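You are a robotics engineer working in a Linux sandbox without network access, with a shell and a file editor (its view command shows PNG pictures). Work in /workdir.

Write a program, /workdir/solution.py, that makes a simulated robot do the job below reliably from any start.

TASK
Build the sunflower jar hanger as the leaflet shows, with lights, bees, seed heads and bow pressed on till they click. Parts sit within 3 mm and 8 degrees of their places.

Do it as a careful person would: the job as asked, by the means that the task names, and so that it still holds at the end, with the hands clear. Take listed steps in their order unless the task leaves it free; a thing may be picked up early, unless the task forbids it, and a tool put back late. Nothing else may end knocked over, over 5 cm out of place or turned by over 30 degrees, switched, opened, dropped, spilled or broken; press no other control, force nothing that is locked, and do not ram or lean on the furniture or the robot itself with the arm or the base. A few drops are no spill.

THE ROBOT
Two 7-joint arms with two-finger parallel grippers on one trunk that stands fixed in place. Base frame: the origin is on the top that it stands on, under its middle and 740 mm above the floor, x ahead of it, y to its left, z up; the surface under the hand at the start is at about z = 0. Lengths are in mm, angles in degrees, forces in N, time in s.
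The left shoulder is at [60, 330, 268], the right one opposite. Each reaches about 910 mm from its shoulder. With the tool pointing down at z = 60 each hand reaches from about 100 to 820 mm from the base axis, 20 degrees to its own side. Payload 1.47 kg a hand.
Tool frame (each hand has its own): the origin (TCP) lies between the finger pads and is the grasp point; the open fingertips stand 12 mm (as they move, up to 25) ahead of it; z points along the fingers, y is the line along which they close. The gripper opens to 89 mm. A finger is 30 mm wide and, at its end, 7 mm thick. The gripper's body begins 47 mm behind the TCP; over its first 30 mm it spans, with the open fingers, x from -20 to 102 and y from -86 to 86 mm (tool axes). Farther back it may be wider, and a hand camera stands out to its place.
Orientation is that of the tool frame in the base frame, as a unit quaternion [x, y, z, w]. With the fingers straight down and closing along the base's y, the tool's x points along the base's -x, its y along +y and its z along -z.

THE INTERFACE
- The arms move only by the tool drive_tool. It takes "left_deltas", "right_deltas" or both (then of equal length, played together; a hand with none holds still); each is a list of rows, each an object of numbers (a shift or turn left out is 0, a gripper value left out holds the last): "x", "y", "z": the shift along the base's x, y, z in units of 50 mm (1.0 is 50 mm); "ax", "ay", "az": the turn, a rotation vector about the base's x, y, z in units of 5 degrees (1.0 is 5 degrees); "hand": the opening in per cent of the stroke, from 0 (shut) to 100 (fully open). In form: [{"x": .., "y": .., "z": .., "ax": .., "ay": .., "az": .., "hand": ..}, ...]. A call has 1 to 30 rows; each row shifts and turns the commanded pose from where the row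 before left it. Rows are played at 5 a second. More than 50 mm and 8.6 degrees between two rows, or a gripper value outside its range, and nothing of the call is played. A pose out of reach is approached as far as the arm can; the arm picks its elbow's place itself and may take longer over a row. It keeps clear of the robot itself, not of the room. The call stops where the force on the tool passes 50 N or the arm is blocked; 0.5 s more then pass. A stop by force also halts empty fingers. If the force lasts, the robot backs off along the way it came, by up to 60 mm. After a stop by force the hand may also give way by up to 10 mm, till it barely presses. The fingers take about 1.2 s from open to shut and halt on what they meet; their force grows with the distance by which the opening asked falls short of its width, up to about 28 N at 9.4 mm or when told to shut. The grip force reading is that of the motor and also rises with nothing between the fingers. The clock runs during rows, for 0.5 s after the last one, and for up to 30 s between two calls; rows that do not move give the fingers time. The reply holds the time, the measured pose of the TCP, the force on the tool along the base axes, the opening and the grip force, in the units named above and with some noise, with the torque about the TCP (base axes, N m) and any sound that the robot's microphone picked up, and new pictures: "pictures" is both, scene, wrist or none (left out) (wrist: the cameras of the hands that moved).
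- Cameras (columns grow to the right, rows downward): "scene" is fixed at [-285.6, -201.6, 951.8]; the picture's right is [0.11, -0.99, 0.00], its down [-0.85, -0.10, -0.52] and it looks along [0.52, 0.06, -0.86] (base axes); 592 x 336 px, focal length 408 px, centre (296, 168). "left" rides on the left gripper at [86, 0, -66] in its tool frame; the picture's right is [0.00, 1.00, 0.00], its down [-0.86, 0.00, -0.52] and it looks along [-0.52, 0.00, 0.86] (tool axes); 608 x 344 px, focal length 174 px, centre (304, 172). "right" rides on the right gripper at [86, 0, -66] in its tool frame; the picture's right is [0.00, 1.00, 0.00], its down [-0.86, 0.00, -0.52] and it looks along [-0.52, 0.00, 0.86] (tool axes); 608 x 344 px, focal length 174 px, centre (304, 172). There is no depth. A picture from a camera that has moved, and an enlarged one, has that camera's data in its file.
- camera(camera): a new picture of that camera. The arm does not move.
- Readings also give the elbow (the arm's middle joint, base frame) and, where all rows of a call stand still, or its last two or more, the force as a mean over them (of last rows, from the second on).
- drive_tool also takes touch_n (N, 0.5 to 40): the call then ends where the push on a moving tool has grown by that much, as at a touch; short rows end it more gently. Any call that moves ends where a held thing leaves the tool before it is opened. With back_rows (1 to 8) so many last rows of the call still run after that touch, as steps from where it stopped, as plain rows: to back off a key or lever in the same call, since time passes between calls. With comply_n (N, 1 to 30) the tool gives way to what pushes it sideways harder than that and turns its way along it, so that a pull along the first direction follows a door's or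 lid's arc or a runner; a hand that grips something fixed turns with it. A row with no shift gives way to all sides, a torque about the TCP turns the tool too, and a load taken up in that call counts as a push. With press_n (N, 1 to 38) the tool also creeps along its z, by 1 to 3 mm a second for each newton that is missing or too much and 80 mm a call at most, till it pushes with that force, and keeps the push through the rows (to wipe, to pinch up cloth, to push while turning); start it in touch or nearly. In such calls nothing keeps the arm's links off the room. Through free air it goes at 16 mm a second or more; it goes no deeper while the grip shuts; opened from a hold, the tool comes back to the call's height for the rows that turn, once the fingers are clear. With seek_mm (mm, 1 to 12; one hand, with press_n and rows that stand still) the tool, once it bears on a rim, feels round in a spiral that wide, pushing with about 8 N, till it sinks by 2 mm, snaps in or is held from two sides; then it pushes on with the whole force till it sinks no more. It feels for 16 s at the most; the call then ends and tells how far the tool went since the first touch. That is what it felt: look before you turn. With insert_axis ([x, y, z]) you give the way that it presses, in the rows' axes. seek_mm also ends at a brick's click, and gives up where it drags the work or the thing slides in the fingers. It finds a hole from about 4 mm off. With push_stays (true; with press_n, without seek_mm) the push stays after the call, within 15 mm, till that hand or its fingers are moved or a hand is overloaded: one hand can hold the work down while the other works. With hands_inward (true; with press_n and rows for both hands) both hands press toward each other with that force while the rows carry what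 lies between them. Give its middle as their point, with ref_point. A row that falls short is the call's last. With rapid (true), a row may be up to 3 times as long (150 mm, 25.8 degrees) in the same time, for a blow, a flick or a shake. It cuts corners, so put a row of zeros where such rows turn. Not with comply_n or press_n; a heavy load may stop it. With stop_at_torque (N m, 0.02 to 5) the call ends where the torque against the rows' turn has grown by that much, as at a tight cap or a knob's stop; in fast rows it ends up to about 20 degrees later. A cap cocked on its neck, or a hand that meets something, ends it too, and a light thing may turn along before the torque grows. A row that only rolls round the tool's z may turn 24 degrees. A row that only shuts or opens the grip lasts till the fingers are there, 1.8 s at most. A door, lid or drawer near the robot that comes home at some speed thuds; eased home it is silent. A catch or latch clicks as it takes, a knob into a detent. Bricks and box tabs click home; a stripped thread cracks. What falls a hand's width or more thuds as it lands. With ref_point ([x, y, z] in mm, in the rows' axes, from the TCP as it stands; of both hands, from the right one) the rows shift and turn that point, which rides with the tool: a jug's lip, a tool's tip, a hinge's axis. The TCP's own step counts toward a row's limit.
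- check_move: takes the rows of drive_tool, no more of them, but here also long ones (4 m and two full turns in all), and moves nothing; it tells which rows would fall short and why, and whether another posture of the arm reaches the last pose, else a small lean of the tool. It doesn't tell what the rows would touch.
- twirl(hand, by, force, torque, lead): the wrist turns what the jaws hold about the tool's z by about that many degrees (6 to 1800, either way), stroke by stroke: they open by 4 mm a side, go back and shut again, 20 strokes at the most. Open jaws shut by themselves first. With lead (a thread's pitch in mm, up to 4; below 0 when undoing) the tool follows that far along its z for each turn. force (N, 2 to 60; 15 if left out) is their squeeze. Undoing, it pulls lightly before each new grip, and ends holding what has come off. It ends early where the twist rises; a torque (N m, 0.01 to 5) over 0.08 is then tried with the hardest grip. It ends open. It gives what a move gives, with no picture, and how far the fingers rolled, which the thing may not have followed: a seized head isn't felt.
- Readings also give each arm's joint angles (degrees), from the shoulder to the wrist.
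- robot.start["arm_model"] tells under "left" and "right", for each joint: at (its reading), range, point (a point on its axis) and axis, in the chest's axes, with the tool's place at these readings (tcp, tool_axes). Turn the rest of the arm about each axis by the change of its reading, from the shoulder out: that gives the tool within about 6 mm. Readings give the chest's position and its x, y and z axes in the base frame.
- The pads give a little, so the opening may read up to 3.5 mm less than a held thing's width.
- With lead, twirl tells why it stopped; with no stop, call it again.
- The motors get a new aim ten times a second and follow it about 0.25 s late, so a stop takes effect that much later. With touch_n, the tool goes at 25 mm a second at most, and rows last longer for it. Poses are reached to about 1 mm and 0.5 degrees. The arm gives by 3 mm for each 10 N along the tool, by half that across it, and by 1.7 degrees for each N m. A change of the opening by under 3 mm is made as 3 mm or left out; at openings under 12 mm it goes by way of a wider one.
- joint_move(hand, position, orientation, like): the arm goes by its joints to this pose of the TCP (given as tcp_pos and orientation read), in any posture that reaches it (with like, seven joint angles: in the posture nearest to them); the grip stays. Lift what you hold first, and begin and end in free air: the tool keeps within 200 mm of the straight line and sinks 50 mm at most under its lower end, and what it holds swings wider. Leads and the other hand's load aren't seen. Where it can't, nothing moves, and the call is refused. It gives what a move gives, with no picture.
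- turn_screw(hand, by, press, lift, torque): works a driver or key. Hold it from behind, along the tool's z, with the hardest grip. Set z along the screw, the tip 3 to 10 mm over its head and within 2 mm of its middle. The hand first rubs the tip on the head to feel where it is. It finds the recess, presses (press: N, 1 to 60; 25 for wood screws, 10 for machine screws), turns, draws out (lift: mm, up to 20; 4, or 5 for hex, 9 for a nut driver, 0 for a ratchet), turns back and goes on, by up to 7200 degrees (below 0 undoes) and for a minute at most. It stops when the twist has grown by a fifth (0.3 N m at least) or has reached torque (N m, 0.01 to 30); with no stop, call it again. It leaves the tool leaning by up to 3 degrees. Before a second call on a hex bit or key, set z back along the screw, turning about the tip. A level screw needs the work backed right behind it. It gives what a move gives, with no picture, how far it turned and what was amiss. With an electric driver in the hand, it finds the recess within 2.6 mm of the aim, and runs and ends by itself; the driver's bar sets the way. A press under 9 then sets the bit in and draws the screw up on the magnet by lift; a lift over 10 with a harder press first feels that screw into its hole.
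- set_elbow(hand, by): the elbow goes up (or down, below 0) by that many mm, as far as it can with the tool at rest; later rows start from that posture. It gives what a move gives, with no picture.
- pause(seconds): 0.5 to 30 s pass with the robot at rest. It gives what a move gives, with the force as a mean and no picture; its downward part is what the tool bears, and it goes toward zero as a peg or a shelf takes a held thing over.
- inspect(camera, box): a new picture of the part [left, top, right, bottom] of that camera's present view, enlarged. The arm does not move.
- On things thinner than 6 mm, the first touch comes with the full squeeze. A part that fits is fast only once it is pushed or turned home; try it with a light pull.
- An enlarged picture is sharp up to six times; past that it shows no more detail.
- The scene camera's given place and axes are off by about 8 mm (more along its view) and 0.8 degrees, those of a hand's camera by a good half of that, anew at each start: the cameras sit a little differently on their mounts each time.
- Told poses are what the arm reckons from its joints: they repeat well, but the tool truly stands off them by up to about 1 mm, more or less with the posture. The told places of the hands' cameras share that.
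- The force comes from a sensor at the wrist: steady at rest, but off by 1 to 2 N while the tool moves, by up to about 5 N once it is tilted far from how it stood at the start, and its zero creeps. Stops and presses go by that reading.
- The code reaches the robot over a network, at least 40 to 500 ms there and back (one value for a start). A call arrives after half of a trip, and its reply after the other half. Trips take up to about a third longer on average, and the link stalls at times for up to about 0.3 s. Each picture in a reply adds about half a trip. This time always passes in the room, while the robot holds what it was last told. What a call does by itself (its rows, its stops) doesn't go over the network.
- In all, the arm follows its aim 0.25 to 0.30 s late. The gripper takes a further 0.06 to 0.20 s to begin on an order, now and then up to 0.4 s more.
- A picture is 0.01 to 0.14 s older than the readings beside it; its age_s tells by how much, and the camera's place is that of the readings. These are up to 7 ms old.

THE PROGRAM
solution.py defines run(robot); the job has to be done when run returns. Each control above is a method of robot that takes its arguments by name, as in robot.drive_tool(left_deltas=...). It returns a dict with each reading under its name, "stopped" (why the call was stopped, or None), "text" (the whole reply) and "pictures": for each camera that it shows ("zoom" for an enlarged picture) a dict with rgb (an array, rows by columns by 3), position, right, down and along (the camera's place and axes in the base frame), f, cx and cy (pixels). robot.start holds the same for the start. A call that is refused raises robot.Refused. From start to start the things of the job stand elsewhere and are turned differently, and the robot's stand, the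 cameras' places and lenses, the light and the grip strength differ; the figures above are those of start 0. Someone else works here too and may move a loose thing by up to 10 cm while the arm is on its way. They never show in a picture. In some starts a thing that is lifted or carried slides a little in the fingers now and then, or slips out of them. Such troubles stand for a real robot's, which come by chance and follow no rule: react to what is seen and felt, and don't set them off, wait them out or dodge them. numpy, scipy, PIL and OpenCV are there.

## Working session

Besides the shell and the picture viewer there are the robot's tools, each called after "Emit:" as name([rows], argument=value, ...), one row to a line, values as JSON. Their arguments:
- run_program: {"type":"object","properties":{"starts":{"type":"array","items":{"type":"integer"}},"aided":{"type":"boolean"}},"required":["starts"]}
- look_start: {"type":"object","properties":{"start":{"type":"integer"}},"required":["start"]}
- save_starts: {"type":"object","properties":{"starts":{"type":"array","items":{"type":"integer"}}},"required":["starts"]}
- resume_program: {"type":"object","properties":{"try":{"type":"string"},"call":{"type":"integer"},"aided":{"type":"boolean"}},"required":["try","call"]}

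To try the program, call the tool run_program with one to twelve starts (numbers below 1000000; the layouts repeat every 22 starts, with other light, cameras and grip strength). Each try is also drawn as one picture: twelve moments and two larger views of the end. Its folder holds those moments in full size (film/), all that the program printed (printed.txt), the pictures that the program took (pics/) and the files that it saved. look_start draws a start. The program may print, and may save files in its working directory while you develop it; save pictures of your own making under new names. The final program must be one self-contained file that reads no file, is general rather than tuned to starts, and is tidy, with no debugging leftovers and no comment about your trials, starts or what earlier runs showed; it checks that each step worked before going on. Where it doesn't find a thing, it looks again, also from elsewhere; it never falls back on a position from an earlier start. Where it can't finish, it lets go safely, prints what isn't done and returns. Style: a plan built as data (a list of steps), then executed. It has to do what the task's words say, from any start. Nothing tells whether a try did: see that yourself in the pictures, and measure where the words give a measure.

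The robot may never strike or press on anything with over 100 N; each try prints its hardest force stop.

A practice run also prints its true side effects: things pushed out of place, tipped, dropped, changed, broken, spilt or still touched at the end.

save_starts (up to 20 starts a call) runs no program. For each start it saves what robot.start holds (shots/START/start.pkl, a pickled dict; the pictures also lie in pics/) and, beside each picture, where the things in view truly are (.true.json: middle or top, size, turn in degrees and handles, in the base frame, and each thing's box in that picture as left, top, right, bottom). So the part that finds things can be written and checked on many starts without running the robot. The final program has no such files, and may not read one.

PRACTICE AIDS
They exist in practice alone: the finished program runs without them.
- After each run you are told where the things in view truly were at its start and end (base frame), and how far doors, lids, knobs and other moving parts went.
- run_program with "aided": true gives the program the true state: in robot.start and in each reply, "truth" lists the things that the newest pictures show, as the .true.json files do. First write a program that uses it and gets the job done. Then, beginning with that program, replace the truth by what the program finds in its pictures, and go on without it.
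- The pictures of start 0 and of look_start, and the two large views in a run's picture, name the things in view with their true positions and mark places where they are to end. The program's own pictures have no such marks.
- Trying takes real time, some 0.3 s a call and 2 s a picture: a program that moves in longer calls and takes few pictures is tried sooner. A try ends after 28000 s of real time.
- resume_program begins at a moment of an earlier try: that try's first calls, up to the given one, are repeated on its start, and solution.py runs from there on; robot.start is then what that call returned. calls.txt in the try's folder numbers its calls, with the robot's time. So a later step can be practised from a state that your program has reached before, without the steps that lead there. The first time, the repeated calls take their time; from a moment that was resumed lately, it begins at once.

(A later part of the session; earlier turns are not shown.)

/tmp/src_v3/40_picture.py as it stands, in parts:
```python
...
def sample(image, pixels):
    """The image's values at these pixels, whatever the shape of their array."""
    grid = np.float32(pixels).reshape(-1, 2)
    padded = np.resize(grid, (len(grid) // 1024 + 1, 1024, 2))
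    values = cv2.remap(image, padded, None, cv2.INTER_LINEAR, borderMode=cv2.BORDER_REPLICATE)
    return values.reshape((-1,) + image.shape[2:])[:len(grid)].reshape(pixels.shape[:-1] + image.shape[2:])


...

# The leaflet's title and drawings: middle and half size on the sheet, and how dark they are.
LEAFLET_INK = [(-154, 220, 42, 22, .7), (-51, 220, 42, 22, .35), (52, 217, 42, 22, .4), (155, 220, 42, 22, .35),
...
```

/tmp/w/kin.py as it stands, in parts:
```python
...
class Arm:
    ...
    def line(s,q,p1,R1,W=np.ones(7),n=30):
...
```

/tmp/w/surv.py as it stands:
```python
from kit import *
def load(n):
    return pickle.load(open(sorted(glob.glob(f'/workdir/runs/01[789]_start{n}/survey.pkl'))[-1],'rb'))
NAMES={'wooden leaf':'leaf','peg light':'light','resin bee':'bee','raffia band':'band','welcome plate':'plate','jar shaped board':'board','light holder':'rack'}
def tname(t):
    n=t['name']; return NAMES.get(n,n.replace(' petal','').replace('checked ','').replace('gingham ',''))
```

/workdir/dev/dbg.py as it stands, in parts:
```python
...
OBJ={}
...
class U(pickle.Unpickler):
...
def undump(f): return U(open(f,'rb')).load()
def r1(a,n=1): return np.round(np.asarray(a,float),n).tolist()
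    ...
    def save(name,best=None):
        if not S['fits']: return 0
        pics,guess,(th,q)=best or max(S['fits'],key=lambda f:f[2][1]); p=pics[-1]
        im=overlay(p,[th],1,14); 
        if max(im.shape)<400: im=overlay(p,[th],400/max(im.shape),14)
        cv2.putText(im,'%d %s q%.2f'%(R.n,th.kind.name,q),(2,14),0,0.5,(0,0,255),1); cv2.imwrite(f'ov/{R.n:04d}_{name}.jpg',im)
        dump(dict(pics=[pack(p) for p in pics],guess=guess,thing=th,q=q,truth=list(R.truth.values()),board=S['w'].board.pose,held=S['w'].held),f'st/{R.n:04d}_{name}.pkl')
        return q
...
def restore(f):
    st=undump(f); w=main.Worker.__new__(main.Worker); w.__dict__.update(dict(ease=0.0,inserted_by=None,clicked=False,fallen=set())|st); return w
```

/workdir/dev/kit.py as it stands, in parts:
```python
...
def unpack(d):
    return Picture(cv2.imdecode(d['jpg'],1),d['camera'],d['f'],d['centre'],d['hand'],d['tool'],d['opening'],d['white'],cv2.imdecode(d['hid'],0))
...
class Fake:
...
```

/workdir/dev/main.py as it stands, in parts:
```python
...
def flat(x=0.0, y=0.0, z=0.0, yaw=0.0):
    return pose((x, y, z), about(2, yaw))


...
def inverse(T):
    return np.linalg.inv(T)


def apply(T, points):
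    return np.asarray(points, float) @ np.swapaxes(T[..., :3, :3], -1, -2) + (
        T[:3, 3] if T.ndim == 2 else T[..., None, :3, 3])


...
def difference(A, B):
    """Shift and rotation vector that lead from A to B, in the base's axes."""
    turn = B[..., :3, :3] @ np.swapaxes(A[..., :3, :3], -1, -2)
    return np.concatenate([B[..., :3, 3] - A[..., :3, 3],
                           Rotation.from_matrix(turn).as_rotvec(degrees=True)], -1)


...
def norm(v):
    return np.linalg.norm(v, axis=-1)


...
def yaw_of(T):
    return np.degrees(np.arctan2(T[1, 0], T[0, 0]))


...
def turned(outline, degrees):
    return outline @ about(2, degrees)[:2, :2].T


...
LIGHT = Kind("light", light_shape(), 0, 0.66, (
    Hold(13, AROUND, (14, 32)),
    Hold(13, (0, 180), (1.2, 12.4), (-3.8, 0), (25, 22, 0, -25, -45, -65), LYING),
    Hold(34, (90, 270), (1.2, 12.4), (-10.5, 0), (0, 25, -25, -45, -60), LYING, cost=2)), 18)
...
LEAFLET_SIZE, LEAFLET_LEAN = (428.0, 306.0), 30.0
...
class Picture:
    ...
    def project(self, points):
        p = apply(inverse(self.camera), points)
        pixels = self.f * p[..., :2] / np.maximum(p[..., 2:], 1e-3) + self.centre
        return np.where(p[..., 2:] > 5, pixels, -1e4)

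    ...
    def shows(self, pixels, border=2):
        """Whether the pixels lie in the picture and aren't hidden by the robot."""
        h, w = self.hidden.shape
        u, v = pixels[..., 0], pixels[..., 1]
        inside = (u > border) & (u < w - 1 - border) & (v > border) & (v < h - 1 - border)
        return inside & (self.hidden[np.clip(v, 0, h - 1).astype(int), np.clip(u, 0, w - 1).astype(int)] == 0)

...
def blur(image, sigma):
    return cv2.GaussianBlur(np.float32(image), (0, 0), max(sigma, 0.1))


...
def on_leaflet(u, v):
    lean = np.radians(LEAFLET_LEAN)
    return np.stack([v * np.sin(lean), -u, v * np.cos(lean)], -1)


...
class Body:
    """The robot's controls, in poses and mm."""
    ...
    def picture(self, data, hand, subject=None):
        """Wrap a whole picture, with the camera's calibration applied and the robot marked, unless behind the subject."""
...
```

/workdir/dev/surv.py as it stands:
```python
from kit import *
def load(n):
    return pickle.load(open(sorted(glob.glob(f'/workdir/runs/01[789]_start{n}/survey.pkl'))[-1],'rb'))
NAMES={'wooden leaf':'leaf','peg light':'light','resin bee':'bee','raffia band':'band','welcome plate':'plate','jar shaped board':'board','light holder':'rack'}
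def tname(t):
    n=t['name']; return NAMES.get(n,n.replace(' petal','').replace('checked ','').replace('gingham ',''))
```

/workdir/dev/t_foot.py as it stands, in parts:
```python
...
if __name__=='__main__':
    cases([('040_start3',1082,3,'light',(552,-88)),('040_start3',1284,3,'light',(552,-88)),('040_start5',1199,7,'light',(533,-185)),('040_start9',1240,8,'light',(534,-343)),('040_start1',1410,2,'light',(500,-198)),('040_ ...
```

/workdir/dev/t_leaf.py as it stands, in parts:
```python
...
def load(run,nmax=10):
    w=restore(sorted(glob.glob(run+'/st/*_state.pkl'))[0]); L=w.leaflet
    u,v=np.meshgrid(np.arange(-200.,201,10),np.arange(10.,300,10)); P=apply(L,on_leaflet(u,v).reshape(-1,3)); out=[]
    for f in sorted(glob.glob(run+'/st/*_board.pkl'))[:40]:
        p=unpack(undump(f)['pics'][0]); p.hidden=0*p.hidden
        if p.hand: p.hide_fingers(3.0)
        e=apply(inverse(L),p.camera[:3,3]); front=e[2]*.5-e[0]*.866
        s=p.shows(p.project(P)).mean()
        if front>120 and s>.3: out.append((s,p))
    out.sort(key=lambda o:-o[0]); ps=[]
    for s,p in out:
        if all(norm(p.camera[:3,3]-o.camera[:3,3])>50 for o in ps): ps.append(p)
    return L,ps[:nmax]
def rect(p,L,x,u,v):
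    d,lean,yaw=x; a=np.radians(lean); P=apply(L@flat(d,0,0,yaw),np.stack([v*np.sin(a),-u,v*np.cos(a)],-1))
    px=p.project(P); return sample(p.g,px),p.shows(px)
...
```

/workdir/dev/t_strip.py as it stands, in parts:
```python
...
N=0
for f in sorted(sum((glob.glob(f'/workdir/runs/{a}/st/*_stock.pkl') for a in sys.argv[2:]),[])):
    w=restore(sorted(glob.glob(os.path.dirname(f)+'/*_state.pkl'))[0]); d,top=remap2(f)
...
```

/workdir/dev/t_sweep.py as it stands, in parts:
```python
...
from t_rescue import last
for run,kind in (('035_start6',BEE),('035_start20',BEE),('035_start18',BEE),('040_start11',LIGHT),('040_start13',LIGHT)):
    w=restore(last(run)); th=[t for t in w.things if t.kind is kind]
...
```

View /workdir/v/m.png

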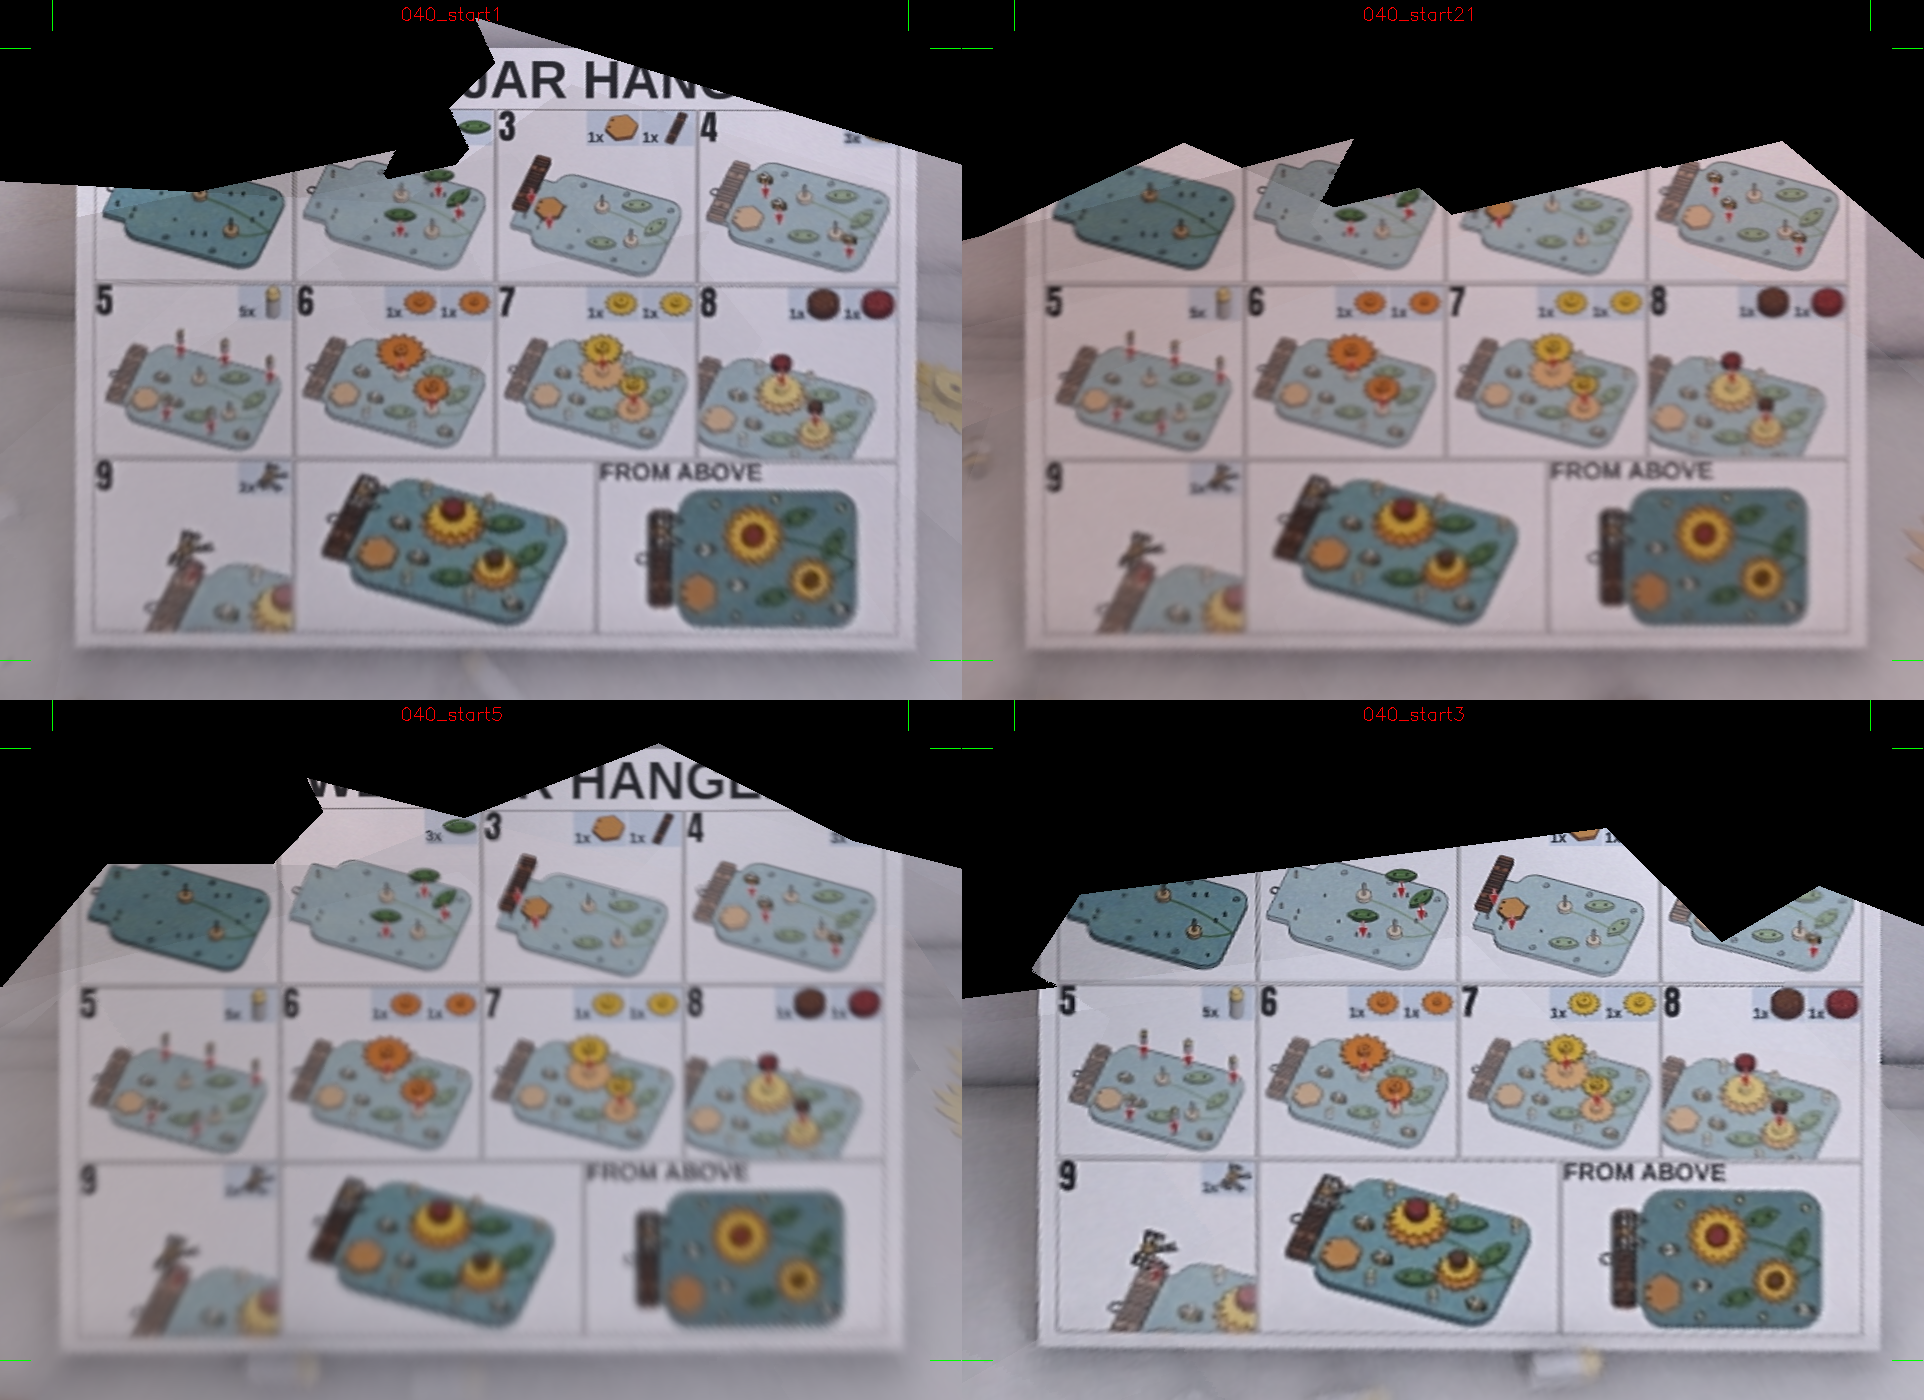

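```bash
cd /workdir/dev; ls /workdir/dev /workdir/runs/046_start5 | head -120 | tr '\n' ' '; cat > t_tmp.py <<'E'
from t_leaf import *
OBJ["kother"]=replace(LIGHT,name="other")
run='/workdir/runs/046_start5'; L=restore(sorted(glob.glob(run+'/st/*_state.pkl'))[0]).leaflet
u,v=np.meshgrid(np.arange(-240.,241,.75),np.arange(120.,-30,-.75)); ims=[]
fs=sorted(glob.glob(run+'/st/*_stock.pkl')+glob.glob(run+'/st/*_board.pkl'))
for f in fs:
    p=unpack(undump(f)['pics'][0]); p.hidden=0*p.hidden; p.g=p.rgb
    if p.shows(p.project(apply(L,on_leaflet(np.array([-190.,-120]),np.array([30.,30]))))).all():
        a,s=rect(p,L,[0,30,0],u,v); im=np.ascontiguousarray((a*s[...,None])[...,::-1]); cv2.line(im,(0,152),(640,152),(0,255,0),1)
        cv2.putText(im,f[-14:-4]+str(r1(apply(inverse(L),p.camera[:3,3]),0)),(200,14),0,.5,(0,0,255),1); ims.append(im)
print(len(ims)); ims=[ims[int(k)] for k in np.linspace(0,len(ims)-1,15)]
cv2.imwrite('/workdir/v/m.png',np.vstack([np.hstack(ims[k:k+3]) for k in range(0,15,3)]))
E
python3 t_tmp.py
```

```text
/workdir/dev: __pycache__ allplan.sh ba.py ba0.npy base.py boardtop.py build.py cal.pkl d1.pkl d2.pkl dbg.py drops.py ed.py exp.py exp2.py final_v1.py kin.py kit.py lab.pkl leaflets.pkl lows.py main.py mont.py probe_all.pkl raw.py resume.txt show.py src sumr.py surv.py t_bias.py t_bow.py t_cal.py t_det.py t_det2.py t_det3.py t_dim.py t_fall.py t_feat.py t_foot.py t_give.py t_hand.py t_inner.py t_leaf.py t_leaflet.py t_like.py t_miss.py t_paint.py t_parts.py t_parts2.py t_pat.py t_plan.py t_probe.py t_probe2.py t_ref.py t_rescue.py t_rough.py t_route.py t_slips.py t_stock.py t_strip.py t_sweep.py t_tmp.py t_tune.py t_v.py t_why.py truthall.py wrapper.py x_base.py x_drop.py x_flip.py x_resume.py x_stage.py  /workdir/runs/046_start5: calls.txt film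 film.png log.txt ov pics printed.txt solution.py st trace.txt 63
```

View /workdir/v/m.png

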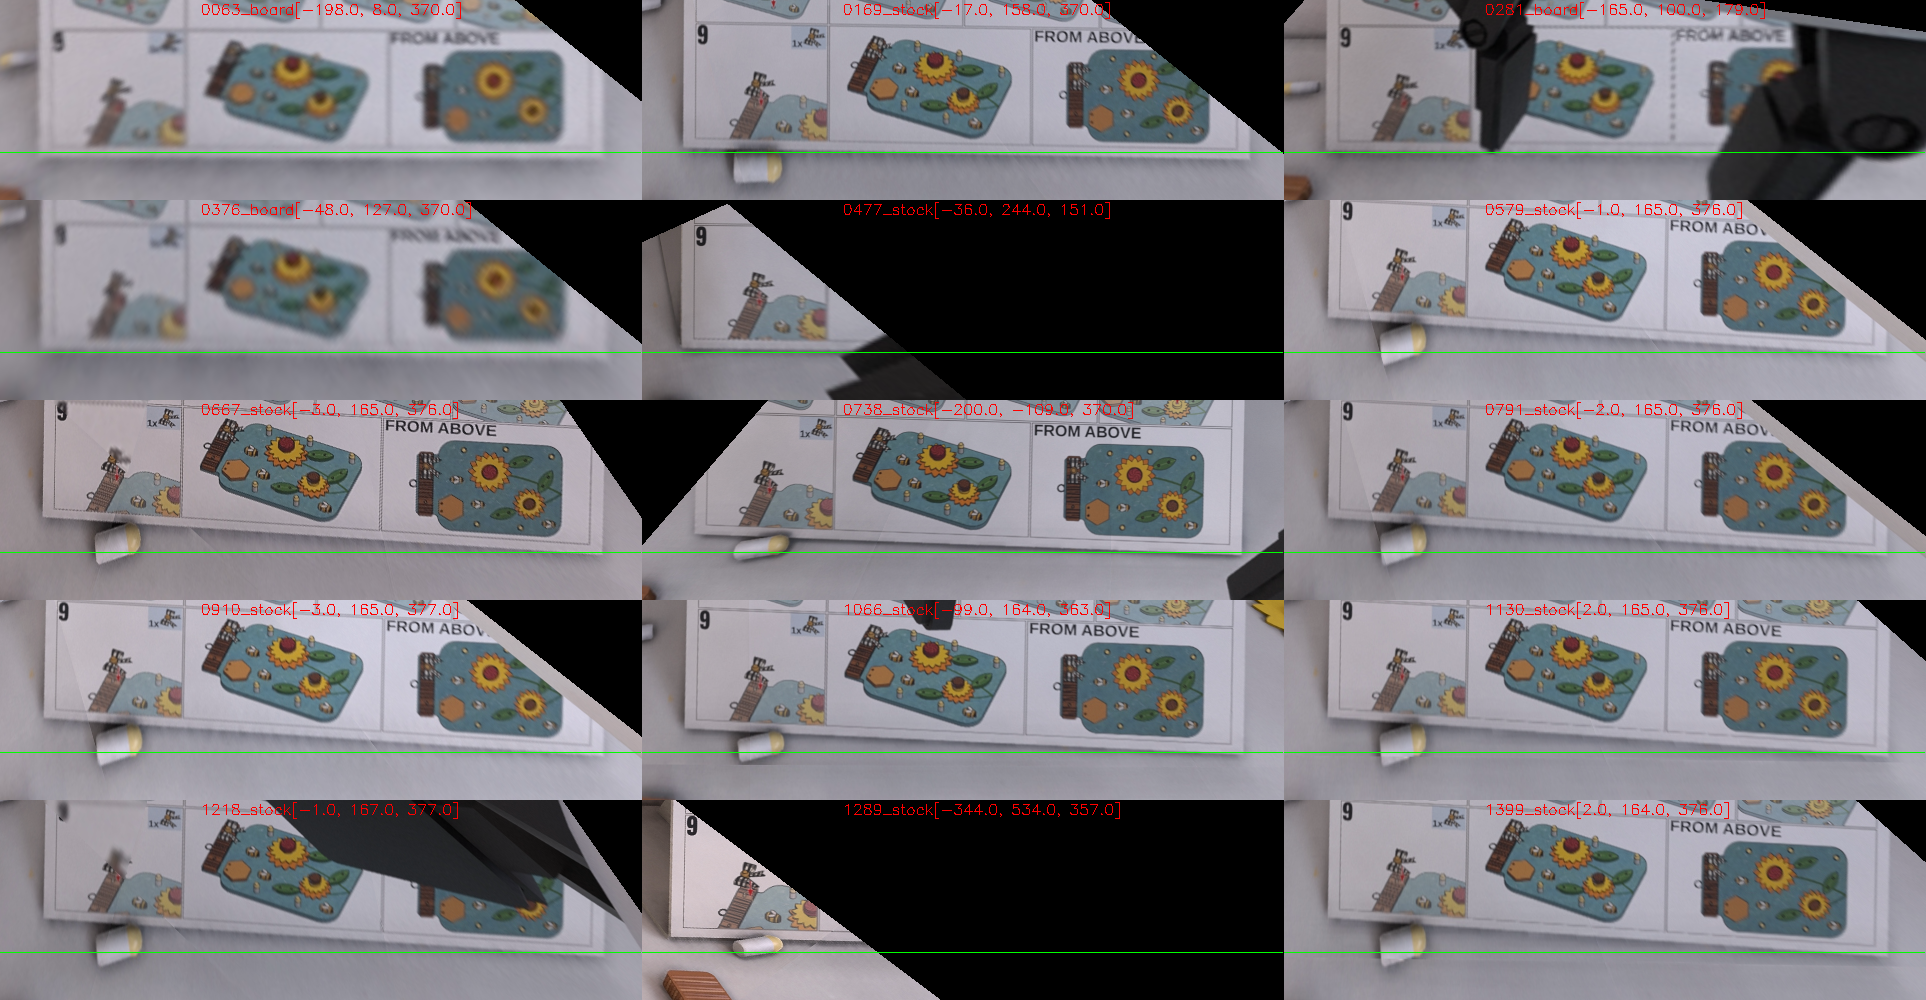

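```bash
cd /workdir/dev; cat t_leaflet.py | head -30; cat t_cal.py | head -20; cat > t_tmp.py <<'E'
from t_leaf import *
# mean darkness of the sheet, aligned on the frame lines
cen={'040_start1':496,'040_start21':484.5,'040_start5':482.5,'040_start3':498}
ims=[]
for n,c in cen.items():
    im=cv2.imread(f'/tmp/leaf_{n}.png')[...,2].astype(np.float32); ok=im>0
    M=np.float32([[1,0,480-c],[0,1,0]]); im=cv2.warpAffine(im,M,im.shape[::-1]); ok=cv2.erode(cv2.warpAffine(ok.astype(np.uint8),M,im.shape[::-1]),np.ones((5,5)))>0
    g=np.log(im+30); white=cv2.dilate(np.where(ok,g,0).astype(np.float32),np.ones((61,61))); white=blur(white*ok,30)/np.maximum(blur(ok,30),1e-3)
    ims.append(np.where(ok,white-g,np.nan))
D=np.nanmean(ims,0); np.save('/tmp/D.npy',D)
im=cv2.cvtColor(np.uint8(np.clip(255-np.nan_to_num(D)*200,0,255)),cv2.COLOR_GRAY2BGR); im=cv2.resize(im,None,fx=1.5,fy=1.5)
for u in range(-200,201,20): cv2.putText(im,str(u),(int((u+240)*3)-12,1030),0,.4,(0,0,255),1); cv2.line(im,(int((u+240)*3),1000),(int((u+240)*3),1015),(0,0,255),1)
for v in range(0,310,20): cv2.putText(im,str(v),(10,int((330-v)*3)+4),0,.4,(0,0,255),1); cv2.line(im,(45,int((330-v)*3)),(70,int((330-v)*3)),(0,0,255),1)
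cv2.imwrite('/workdir/v/m.png',im)
E
python3 t_tmp.py 2>&1 | grep -v Warn
```

```text
import sys,time,pickle; sys.path.insert(0,'/workdir/dev')
from main import *
from mont import mont
class R: pass
ims=[];out={}
for s in range(22):
    r=R(); r.start=pickle.load(open(f'/workdir/shots/{s}/start.pkl','rb')); b=Body(r)
    P=[b.picture(d,h) for h,d in r.start['pictures'].items()]
    t=time.time(); T=find_leaflet(P); D=find_leaflet.debug
    other=[d for d in D if np.hypot(d[1]-D[0][1],d[2]-D[0][2])>25]
    print(s,'%.1f'%(time.time()-t),[float(a) for a in D[0]],[float(a) for a in other[0]] if other else '')
    out[s]=T
    if s in(0,1,18,21):
      for p in P:
        im=p.rgb[...,::-1].copy(); im[p.hidden>0]=im[p.hidden>0]*0.6+np.array([0,0,100])
        cv2.polylines(im,[p.project(apply(T,on_leaflet(np.array([-214,214,214,-214.]),np.array([0,0,306,306.])))).astype(np.int32)],True,(0,255,0)); ims.append(im)
cv2.imwrite('/workdir/v/a.png',mont(ims,3,0.85)); pickle.dump(out,open('/workdir/dev/leaflets.pkl','wb'))
import sys; sys.path.insert(0,'/workdir/dev')
from exp import *
from mont import mont
def load5():
    out=[]
    for d in pickle.load(open('runs/005_start0/log.pkl','rb')):
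        axes=np.column_stack([d['right'],d['down'],d['along']])
        p=Picture(d['rgb'],pose(d['position'],Rotation.from_matrix(axes).as_matrix()),d['f'],np.array([d['cx'],d['cy']])-0.5,d['cam'])
        p.tool=p.camera@inverse(CAMERA_MOUNT); p.hide_fingers(7); p.tag=d['tag']; out.append(p)
    return out
def sets():
    P7=pics('007_start1'); P5=load5()
    for p in P7+P5: p.white=guess_white(p)
    return [([p for p in P5 if p.hand=='right'],flat(281,-212,0,-131.5)@flat(10.6,-1)),([p for p in P7 if p.hand=='left'],flat(287,-195,0,-94)@flat(10.6,0)),([p for p in P7 if p.hand=='right'],flat(287,-195,0,-94)@flat(10.6,0))]
def calibrate(V,B,reaches=(12,6,3,1.5,0.7,0.7),zd=0.3):
    def place(x,p): return p.camera@inverse(twist(x[:6]))@inverse(p.camera)@B@flat(x[6],x[7],x[9],x[8])
    x,found=fit(V,BOARD,place,[5,5,5,1,1,1,20,20,5,zd],reaches)
    return twist(x[:6]),B@flat(x[6],x[7],x[9],x[8]),x,found
if __name__=='__main__':
    out=[]
  D=np.nanmean(ims,0); np.save('/tmp/D.npy',D)
```

View /workdir/v/m.png

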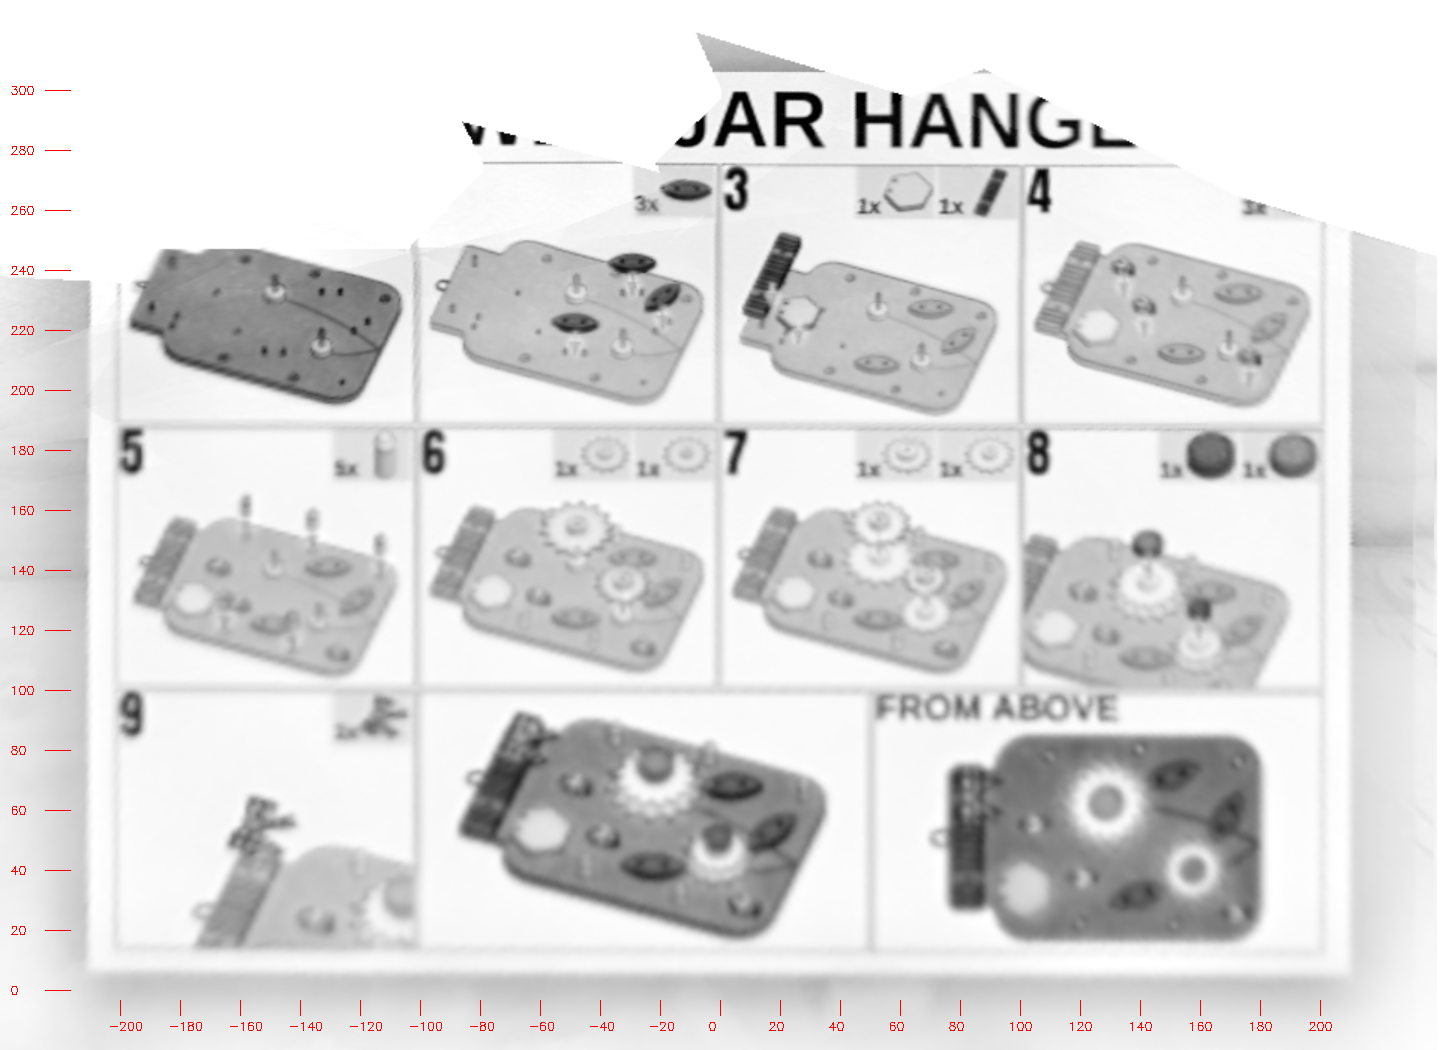

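```bash
cd /workdir/dev; cat > t_tmp.py <<'E'
from dbg import *
from scipy.optimize import least_squares
D=np.load('/tmp/D.npy')[::4,::4]; u,v=np.meshgrid(np.arange(-240.,241,.5)[::4],np.arange(330.,-20,-.5)[::4])
ok=np.isfinite(D)&(np.abs(u)<206)&(v>9)&(v<272); D=np.nan_to_num(D)-.03
I=[(-149,222,42,23,.65,1),(-49,222,42,23,.3,1),(52,219,42,23,.3,1),(153,222,42,23,.3,1),(-149,131,42,23,.3,1),(-49,133,42,23,.3,1),(51,133,42,23,.3,1),(145,122,42,23,.3,1),(-135,30,33,17,.3,1),(-24,54,56,31,.65,1),(133,51,46,34,.65,0),(82,51,7,24,.8,0),(-73,70,7,21,.5,1),(-20,70,15,11,-.5,0),(129,62,12,12,-.5,0),(157,40,9,9,-.5,0),(0,44,9,9,-.5,0),(-60,53,9,8,-.5,0),(101,33,9,9,-.5,0)]
S=[i[5] for i in I]
def model(x):
    return blur(sum(d/(1+np.exp(np.clip(((((u-a-.45*s*(v-b))/w)**4+((v-b+.24*s*(u-a))/h)**4)**.25-1)*min(w,h)/.7,-30,30))) for (a,b,w,h,d),s in zip(x.reshape(-1,5),S)),1.5)
Db=blur(D*ok,1.5)/np.maximum(blur(ok,1.5),1e-3)
x0=np.array([i[:5] for i in I],float).ravel()
r=least_squares(lambda x:np.r_[(np.float64(model(x))-Db)[ok],(x-x0)*.02],x0,diff_step=None,x_scale=np.tile([1,1,1,1,.05],len(I)),jac=lambda x:np.array([np.r_[(np.float64(model(x+e))-model(x-e))[ok],2*e*.02]/2/e.max() for e in np.diag(np.tile([.3,.3,.3,.3,.02],len(I)))]).T,max_nfev=12)
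print([(*[int(round(a)) for a in x[:4]],round(float(x[4]),1),s) for x,s in zip(r.x.reshape(-1,5),S)])
cv2.imwrite('/workdir/v/m.png',cv2.resize(np.uint8(np.clip(255-200*np.hstack([model(r.x),Db]),0,255)),None,fx=2.5,fy=2.5))
E
python3 t_tmp.py; grep -n "LEAFLET_\|on_leaflet\|leaflet" src/*.py | grep -v "^src/40" | cut -c1-170
```

```text
[(-151, 224, 46, 24, 0.6, 1), (-51, 226, 46, 25, 0.3, 1), (46, 221, 47, 23, 0.3, 1), (149, 223, 47, 23, 0.3, 1), (-153, 132, 45, 23, 0.3, 1), (-52, 135, 47, 23, 0.3, 1), (48, 134, 47, 24, 0.3, 1), (140, 124, 48, 27, 0.3, 1), (-139, 31, 36, 24, 0.3, 1), (-20, 54, 54, 31, 0.6, 1), (134, 51, 48, 35, 0.6, 0), (81, 51, 6, 24, 0.8, 0), (-73, 70, 7, 22, 0.8, 1), (-23, 66, 15, 11, -0.4, 0), (129, 61, 14, 14, -0.4, 0), (157, 40, 10, 11, -0.4, 0), (-1, 41, 10, 8, -0.4, 0), (-59, 54, 10, 8, -0.4, 0), (103, 34, 9, 9, -0.4, 0)]
src/00_head.py:1:"""Build the sunflower jar hanger as the leaflet shows.
src/30_space.py:3:LEAFLET_SIZE, LEAFLET_LEAN = (428.0, 306.0), 30.0
src/30_space.py:4:# The work place as seen from the middle of the leaflet's foot (x into the leaflet, y to its left).
src/30_space.py:20:    def __init__(self, hand, leaflet, other_balls, things, opening, load=None, refused=(), ease=0.0):
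src/30_space.py:21:        self.hand, self.to_room, self.refused = hand, inverse(leaflet), refused
src/30_space.py:31:        sin, cos = np.sin(np.radians(LEAFLET_LEAN)), np.cos(np.radians(LEAFLET_LEAN))
src/30_space.py:33:        beyond = np.maximum(along - LEAFLET_SIZE[1], 0)
src/30_space.py:35:        profile = np.where(front < 0, np.maximum(z - LEAFLET_SIZE[1] * cos, 0), profile)
src/30_space.py:36:        gap = np.hypot(profile, np.maximum(np.abs(y) - LEAFLET_SIZE[0] / 2, 0))
src/70_mover.py:6:        self.leaflet, self.parked, self.ease = None, set(), 0.0
src/70_mover.py:17:        return Space(hand, self.leaflet, self.balls(OTHER[hand]), self.obstacles(()), self.opening(hand),
src/70_mover.py:23:        return Space(hand, self.leaflet, shoulder, self.obstacles(without), opening, None, self.refused[hand], self.ease)
src/75_scout.py:25:        """Find the leaflet and the board, turning the hands if need be, and calibrate both cameras."""
src/75_scout.py:28:            self.leaflet = find_leaflet(pictures)
src/75_scout.py:30:            if self.leaflet is not None and share > 0.15:
src/75_scout.py:33:                raise Trouble("the leaflet and the board can't be found")
src/75_scout.py:40:        self.leaflet = find_leaflet(views, self.leaflet)
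src/75_scout.py:93:        """Whether the points lie over the table, and no farther than that behind the leaflet's foot."""
src/75_scout.py:94:        x, y, _ = np.moveaxis(apply(inverse(self.leaflet), points), -1, 0)
src/75_scout.py:95:        behind = (x > past_foot) & (np.abs(y) < LEAFLET_SIZE[0] / 2 + 5)
src/75_scout.py:101:        self.cells = apply(self.leaflet, level(np.mgrid[x0:x1 + 30:30, y0:y1 + 30:30].reshape(2, -1).T, 0))
src/75_scout.py:115:        half, length = LEAFLET_SIZE[0] / 2 + 4, LEAFLET_SIZE[1] + 4
src/75_scout.py:116:        sheet = apply(self.leaflet, on_leaflet(np.tile([-half, half], 3), np.repeat([11, 45, length], 2)))
src/75_scout.py:117:        whole.hide(sheet[2:])  # a part may lie in front of the leaflet's lowest strip
src/90_worker.py:360:        for hand in HANDS if self.leaflet is not None else ():
src/95_run.py:1:# ---------------------------------------------------------------- the job, in the leaflet's order
```

View /workdir/v/m.png

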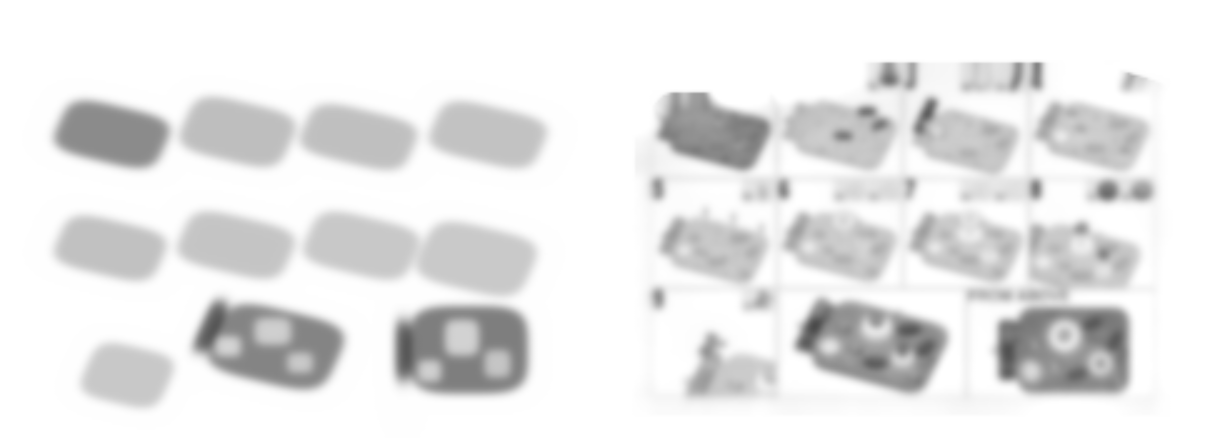

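```bash
cd /workdir/dev; cp -r src /tmp/src_bak1; python3 - <<'E'
s=open('src/40_picture.py').read()
k=s.index("# The leaflet's title and drawings")
s=s[:k]+'''# The patches of the leaflet's print: middle and half size on the sheet, how dark they are, and whether drawn aslant.
LEAFLET_INK = [
    (-151, 224, 46, 24, .6, 1), (-51, 225, 46, 24, .3, 1), (46, 221, 47, 23, .3, 1), (149, 223, 47, 23, .3, 1),
    (-153, 132, 45, 23, .3, 1), (-52, 135, 47, 23, .3, 1), (48, 134, 47, 24, .3, 1), (142, 124, 46, 26, .3, 1),
    (-139, 31, 36, 20, .3, 1), (-20, 54, 54, 31, .6, 1), (-73, 70, 7, 22, .8, 1), (134, 51, 48, 35, .6, 0),
    (81, 51, 6, 24, .8, 0), (-23, 66, 15, 11, -.4, 0), (129, 61, 14, 14, -.4, 0), (157, 40, 10, 11, -.4, 0),
    (-1, 41, 10, 8, -.4, 0), (-59, 54, 10, 8, -.4, 0), (103, 34, 9, 9, -.4, 0), (-12, 290, 188, 9, .5, 0),
    *((-196 + 100.5 * (k % 4), 267 - 87.5 * (k // 4), 4, 7, .6, 0) for k in range(9))]


def on_leaflet(u, v):
    lean = np.radians(LEAFLET_LEAN)
    return np.stack([v * np.sin(lean), -u, v * np.cos(lean)], -1)


def leaflet_matcher(pictures, middle, step):
    """A function that tells for places (x, y, yaw) how well the pictures show the leaflet's print there, at that fineness."""
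    def slopes(a, combine=np.subtract):
        return np.hstack([combine(a[:, 1:], a[:, :-1]).reshape(len(a), -1), combine(a[..., 1:], a[..., :-1]).reshape(len(a), -1)])

    u, v = np.meshgrid(np.arange(-206.0, 207, 2), np.arange(10.0, 305, 2))
    ink = sum(dark * (((u - a - 0.45 * aslant * (v - b)) / w) ** 4 + ((v - b + 0.24 * aslant * (u - a)) / h) ** 4 < 1)
              for a, b, w, h, dark, aslant in LEAFLET_INK)
    pick = np.s_[step // 4::step // 2, step // 4::step // 2]
    ink, points = slopes(blur(ink, step / 4)[pick][None]), on_leaflet(u[pick], v[pick])
    shades = [-blur(np.log(p.rgb[..., 0] + 30.0), step / 2.5 * p.f / norm(middle - p.camera[:3, 3])) for p in pictures]

    def score(places):
        T, total = np.array([flat(x, y, 0, yaw) for x, y, yaw in places]), 0
        for p, shade in zip(pictures, shades):
            pixels = p.project(apply(T, points.reshape(-1, 3))).reshape(len(T), *points.shape[:2], 2)
            seen = slopes(p.shows(pixels), np.logical_and)
            a, b = np.clip(slopes(sample(shade, pixels)), -0.4, 0.4) * seen, ink * seen
            match = (a * b).sum(1) / (np.maximum(norm(a), 0.04 * np.sqrt(seen.sum(1))) * norm(b) + 1e-6)
            total = total + np.maximum(match, 0) ** 2 * seen.mean(1)
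        return total
    return score


def find_leaflet(pictures, near=None):
    """The pose of the leaflet's foot, found by its print; where the pictures don't show it, the one given as near."""
    middle = apply(flat(550, -100) if near is None else near, on_leaflet(0.0, 150.0))
    if near is None:
        places = np.array([[*turned(np.array([ahead, aside]), yaw), yaw]
                           for yaw in range(-75, 76, 8) for ahead in range(200, 760, 20) for aside in range(-620, 621, 22)])
        scores = np.concatenate(list(map(leaflet_matcher(pictures, middle, 24), np.array_split(places, 20))))
        guesses = places[np.argsort(-scores)[:12]]
    else:
        guesses = np.array([[*near[:2, 3], yaw_of(near)]])
    for step in (16, 8):
        score = leaflet_matcher(pictures, middle, step)
        best = min((minimize(lambda x: -score([x])[0], guess, method="Nelder-Mead",
                             options=dict(initial_simplex=guess + step * np.diag([0.7, 0.7, 0.2, 0])[:, :3], xatol=0.2, fatol=1e-3))
                    for guess in guesses), key=lambda found: found.fun)
        guesses = [best.x]
    find_leaflet.debug = best.fun
    return flat(best.x[0], best.x[1], 0, best.x[2]) if best.fun < -0.2 else near
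'''
open('src/40_picture.py','w').write(s)
E
python3 build.py; cat > t_leaflet.py <<'E'
from dbg import *
import t_leaf
OBJ["kother"]=replace(LIGHT,name="other")
if sys.argv[1]=='s':
  old=pickle.load(open('leaflets.pkl','rb'))
  for s in range(22):
    b=Body(Fake(s)); P=[b.picture(d,h) for h,d in b.robot.start['pictures'].items()]
    t=time.time(); T=find_leaflet(P); print(s,'%.1fs %.2f'%(time.time()-t,find_leaflet.debug),T is not None and (r1(T[:2,3]),r1(yaw_of(T)),'vs old',r1(difference(np.eye(4),inverse(old[s])@T)[[0,1,5]])))
else:
  for run in [r for a in sys.argv[2:] for r in sorted(glob.glob('/workdir/runs/'+a))]:
    L,ps=t_leaf.load(run)
    if not ps: continue
    t=time.time(); T=find_leaflet(ps[:5],L); print(run[14:],r1(difference(np.eye(4),inverse(L)@T)[[0,1,5]]),'%.2f %.1fs'%(find_leaflet.debug,time.time()-t),r1(T[:2,3]),r1(yaw_of(T)),end=' singles ')
    for p in ps[:6]: S=find_leaflet([p],L); print('%.2f'%-find_leaflet.debug,r1(difference(np.eye(4),inverse(T)@S)[[0,1,5]]) if S is not L else '-',end=' ')
    print()
E
python3 t_leaflet.py s & python3 t_leaflet.py r '040*' > /tmp/o2.txt; wait; cat /tmp/o2.txt
```

```text
0 2.3s -0.45 ([520.7, -50.3], 45.6, 'vs old', [-2.5, 11.7, 0.7])
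1 2.2s -0.49 ([508.5, -193.4], 6.0, 'vs old', [-0.1, -0.1, 0.1])
2 2.2s -0.59 ([524.6, -171.0], -0.6, 'vs old', [-1.7, 0.1, -0.0])
3 2.3s -0.64 ([509.2, -46.9], 43.7, 'vs old', [-5.0, -1.7, 0.4])
4 2.4s -0.67 ([502.9, -43.1], 44.2, 'vs old', [-5.4, 2.2, -0.6])
5 2.4s -0.51 ([532.3, -200.1], 0.3, 'vs old', [0.8, -4.1, -1.8])
6 2.4s -0.64 ([513.5, -193.1], -0.8, 'vs old', [-2.4, -2.7, 0.2])
7 2.4s -0.55 ([530.9, -198.8], 2.1, 'vs old', [-2.6, -1.2, 0.7])
8 2.3s -0.47 ([514.2, -202.8], 1.1, 'vs old', [-1.5, 2.0, -1.1])
9 2.2s -0.57 ([539.2, -206.1], 0.2, 'vs old', [-6.0, -2.8, 0.7])
10 2.2s -0.48 ([527.5, -201.0], 0.2, 'vs old', [-10.7, -5.6, 2.2])
11 2.3s -0.63 ([485.9, -250.4], 0.7, 'vs old', [-4.0, 0.3, 0.4])
12 2.2s -0.70 ([531.6, -194.7], 0.0, 'vs old', [-4.4, 2.1, 0.2])
13 2.2s -0.85 ([531.7, -177.8], -1.4, 'vs old', [-5.6, 0.2, 0.6])
14 2.2s -0.59 ([530.6, -201.4], -0.3, 'vs old', [-6.3, -4.0, 0.7])
15 2.3s -0.56 ([533.2, -204.2], -2.3, 'vs old', [-1.0, -1.0, 0.6])
16 2.2s -0.78 ([535.5, -190.2], 0.1, 'vs old', [-5.2, 1.1, 0.1])
17 2.2s -0.59 ([528.5, -204.5], 0.8, 'vs old', [-6.6, -2.3, 0.7])
18 2.5s -0.45 ([534.9, 198.2], -0.6, 'vs old', [-3.5, 0.2, -0.2])
19 2.4s -0.62 ([534.7, -196.4], 0.5, 'vs old', [-3.7, -1.3, 0.6])
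20 2.4s -0.57 ([532.7, -202.9], 0.2, 'vs old', [-3.6, 0.0, -0.3])
21 2.4s -0.48 ([526.6, -207.7], 1.1, 'vs old', [-5.9, -3.4, 0.5])
040_start1 [2.0, -7.8, -0.4] -1.63 0.3s [510.9, -199.8] 5.4 singles 0.38 [0.1, -0.3, 0.2] 0.36 [0.2, -0.3, 0.1] 0.35 [-0.4, 0.8, -0.0] 0.32 [0.6, 0.2, -0.2] 0.23 [-0.7, 0.5, -0.3] 0.22 [-0.5, 0.5, -0.2] 
040_start11 [-6.7, 0.2, 0.1] -1.41 0.3s [483.6, -250.1] 0.1 singles 0.40 [0.3, -0.6, 0.2] 0.33 [-0.2, -0.3, 0.0] 0.30 [-0.1, 0.2, -0.1] 0.19 - 0.20 - 0.17 - 
040_start13 [-8.0, -3.4, 1.8] -0.55 0.2s [530.5, -177.3] -1.5 singles 0.32 [0.5, 0.0, -0.1] 0.23 [-0.3, -0.2, -0.0] 
040_start16 [-5.1, 1.6, 0.7] -0.89 0.3s [535.8, -189.1] 0.4 singles 0.32 [0.5, -0.2, -0.2] 0.31 [0.8, 1.2, -0.1] 0.27 [0.2, -0.4, 0.1] 
040_start21 [-8.6, -2.2, 2.0] -1.80 0.3s [532.4, -205.1] 1.2 singles 0.38 [-0.1, 0.2, -0.1] 0.36 [0.2, 0.5, -0.4] 0.41 [0.1, -0.2, 0.1] 0.35 [0.5, -0.3, -0.0] 0.32 [-0.1, 0.0, 0.0] 0.20 - 
040_start3 [1.4, -8.2, 1.6] -1.33 0.3s [518.3, -47.6] 45.0 singles 0.34 [0.1, 0.6, 0.0] 0.29 [-0.0, 0.0, 0.1] 0.25 [0.3, -0.3, 0.1] 0.25 [-2.5, 0.4, 0.2] 0.22 [0.1, -0.1, -0.1] 
040_start5 [-1.9, -1.3, -0.3] -1.84 0.3s [533.1, -201.3] -0.0 singles 0.42 [-0.2, -0.9, -0.0] 0.37 [1.0, -0.5, -0.1] 0.35 [-0.7, 0.7, -0.3] 0.37 [-0.2, -0.1, -0.1] 0.36 [-1.2, 0.5, -0.2] 0.29 [0.2, -0.6, 0.1] 
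040_start9 [-7.3, -2.7, 2.2] -1.41 0.3s [533.0, -199.5] 0.2 singles 0.38 [0.5, -0.3, 0.2] 0.33 [0.0, -0.6, -0.1] 0.33 [0.1, 1.4, -0.1] 0.21 [-1.6, 2.7, 0.1] 0.18 - 0.18 - 
```

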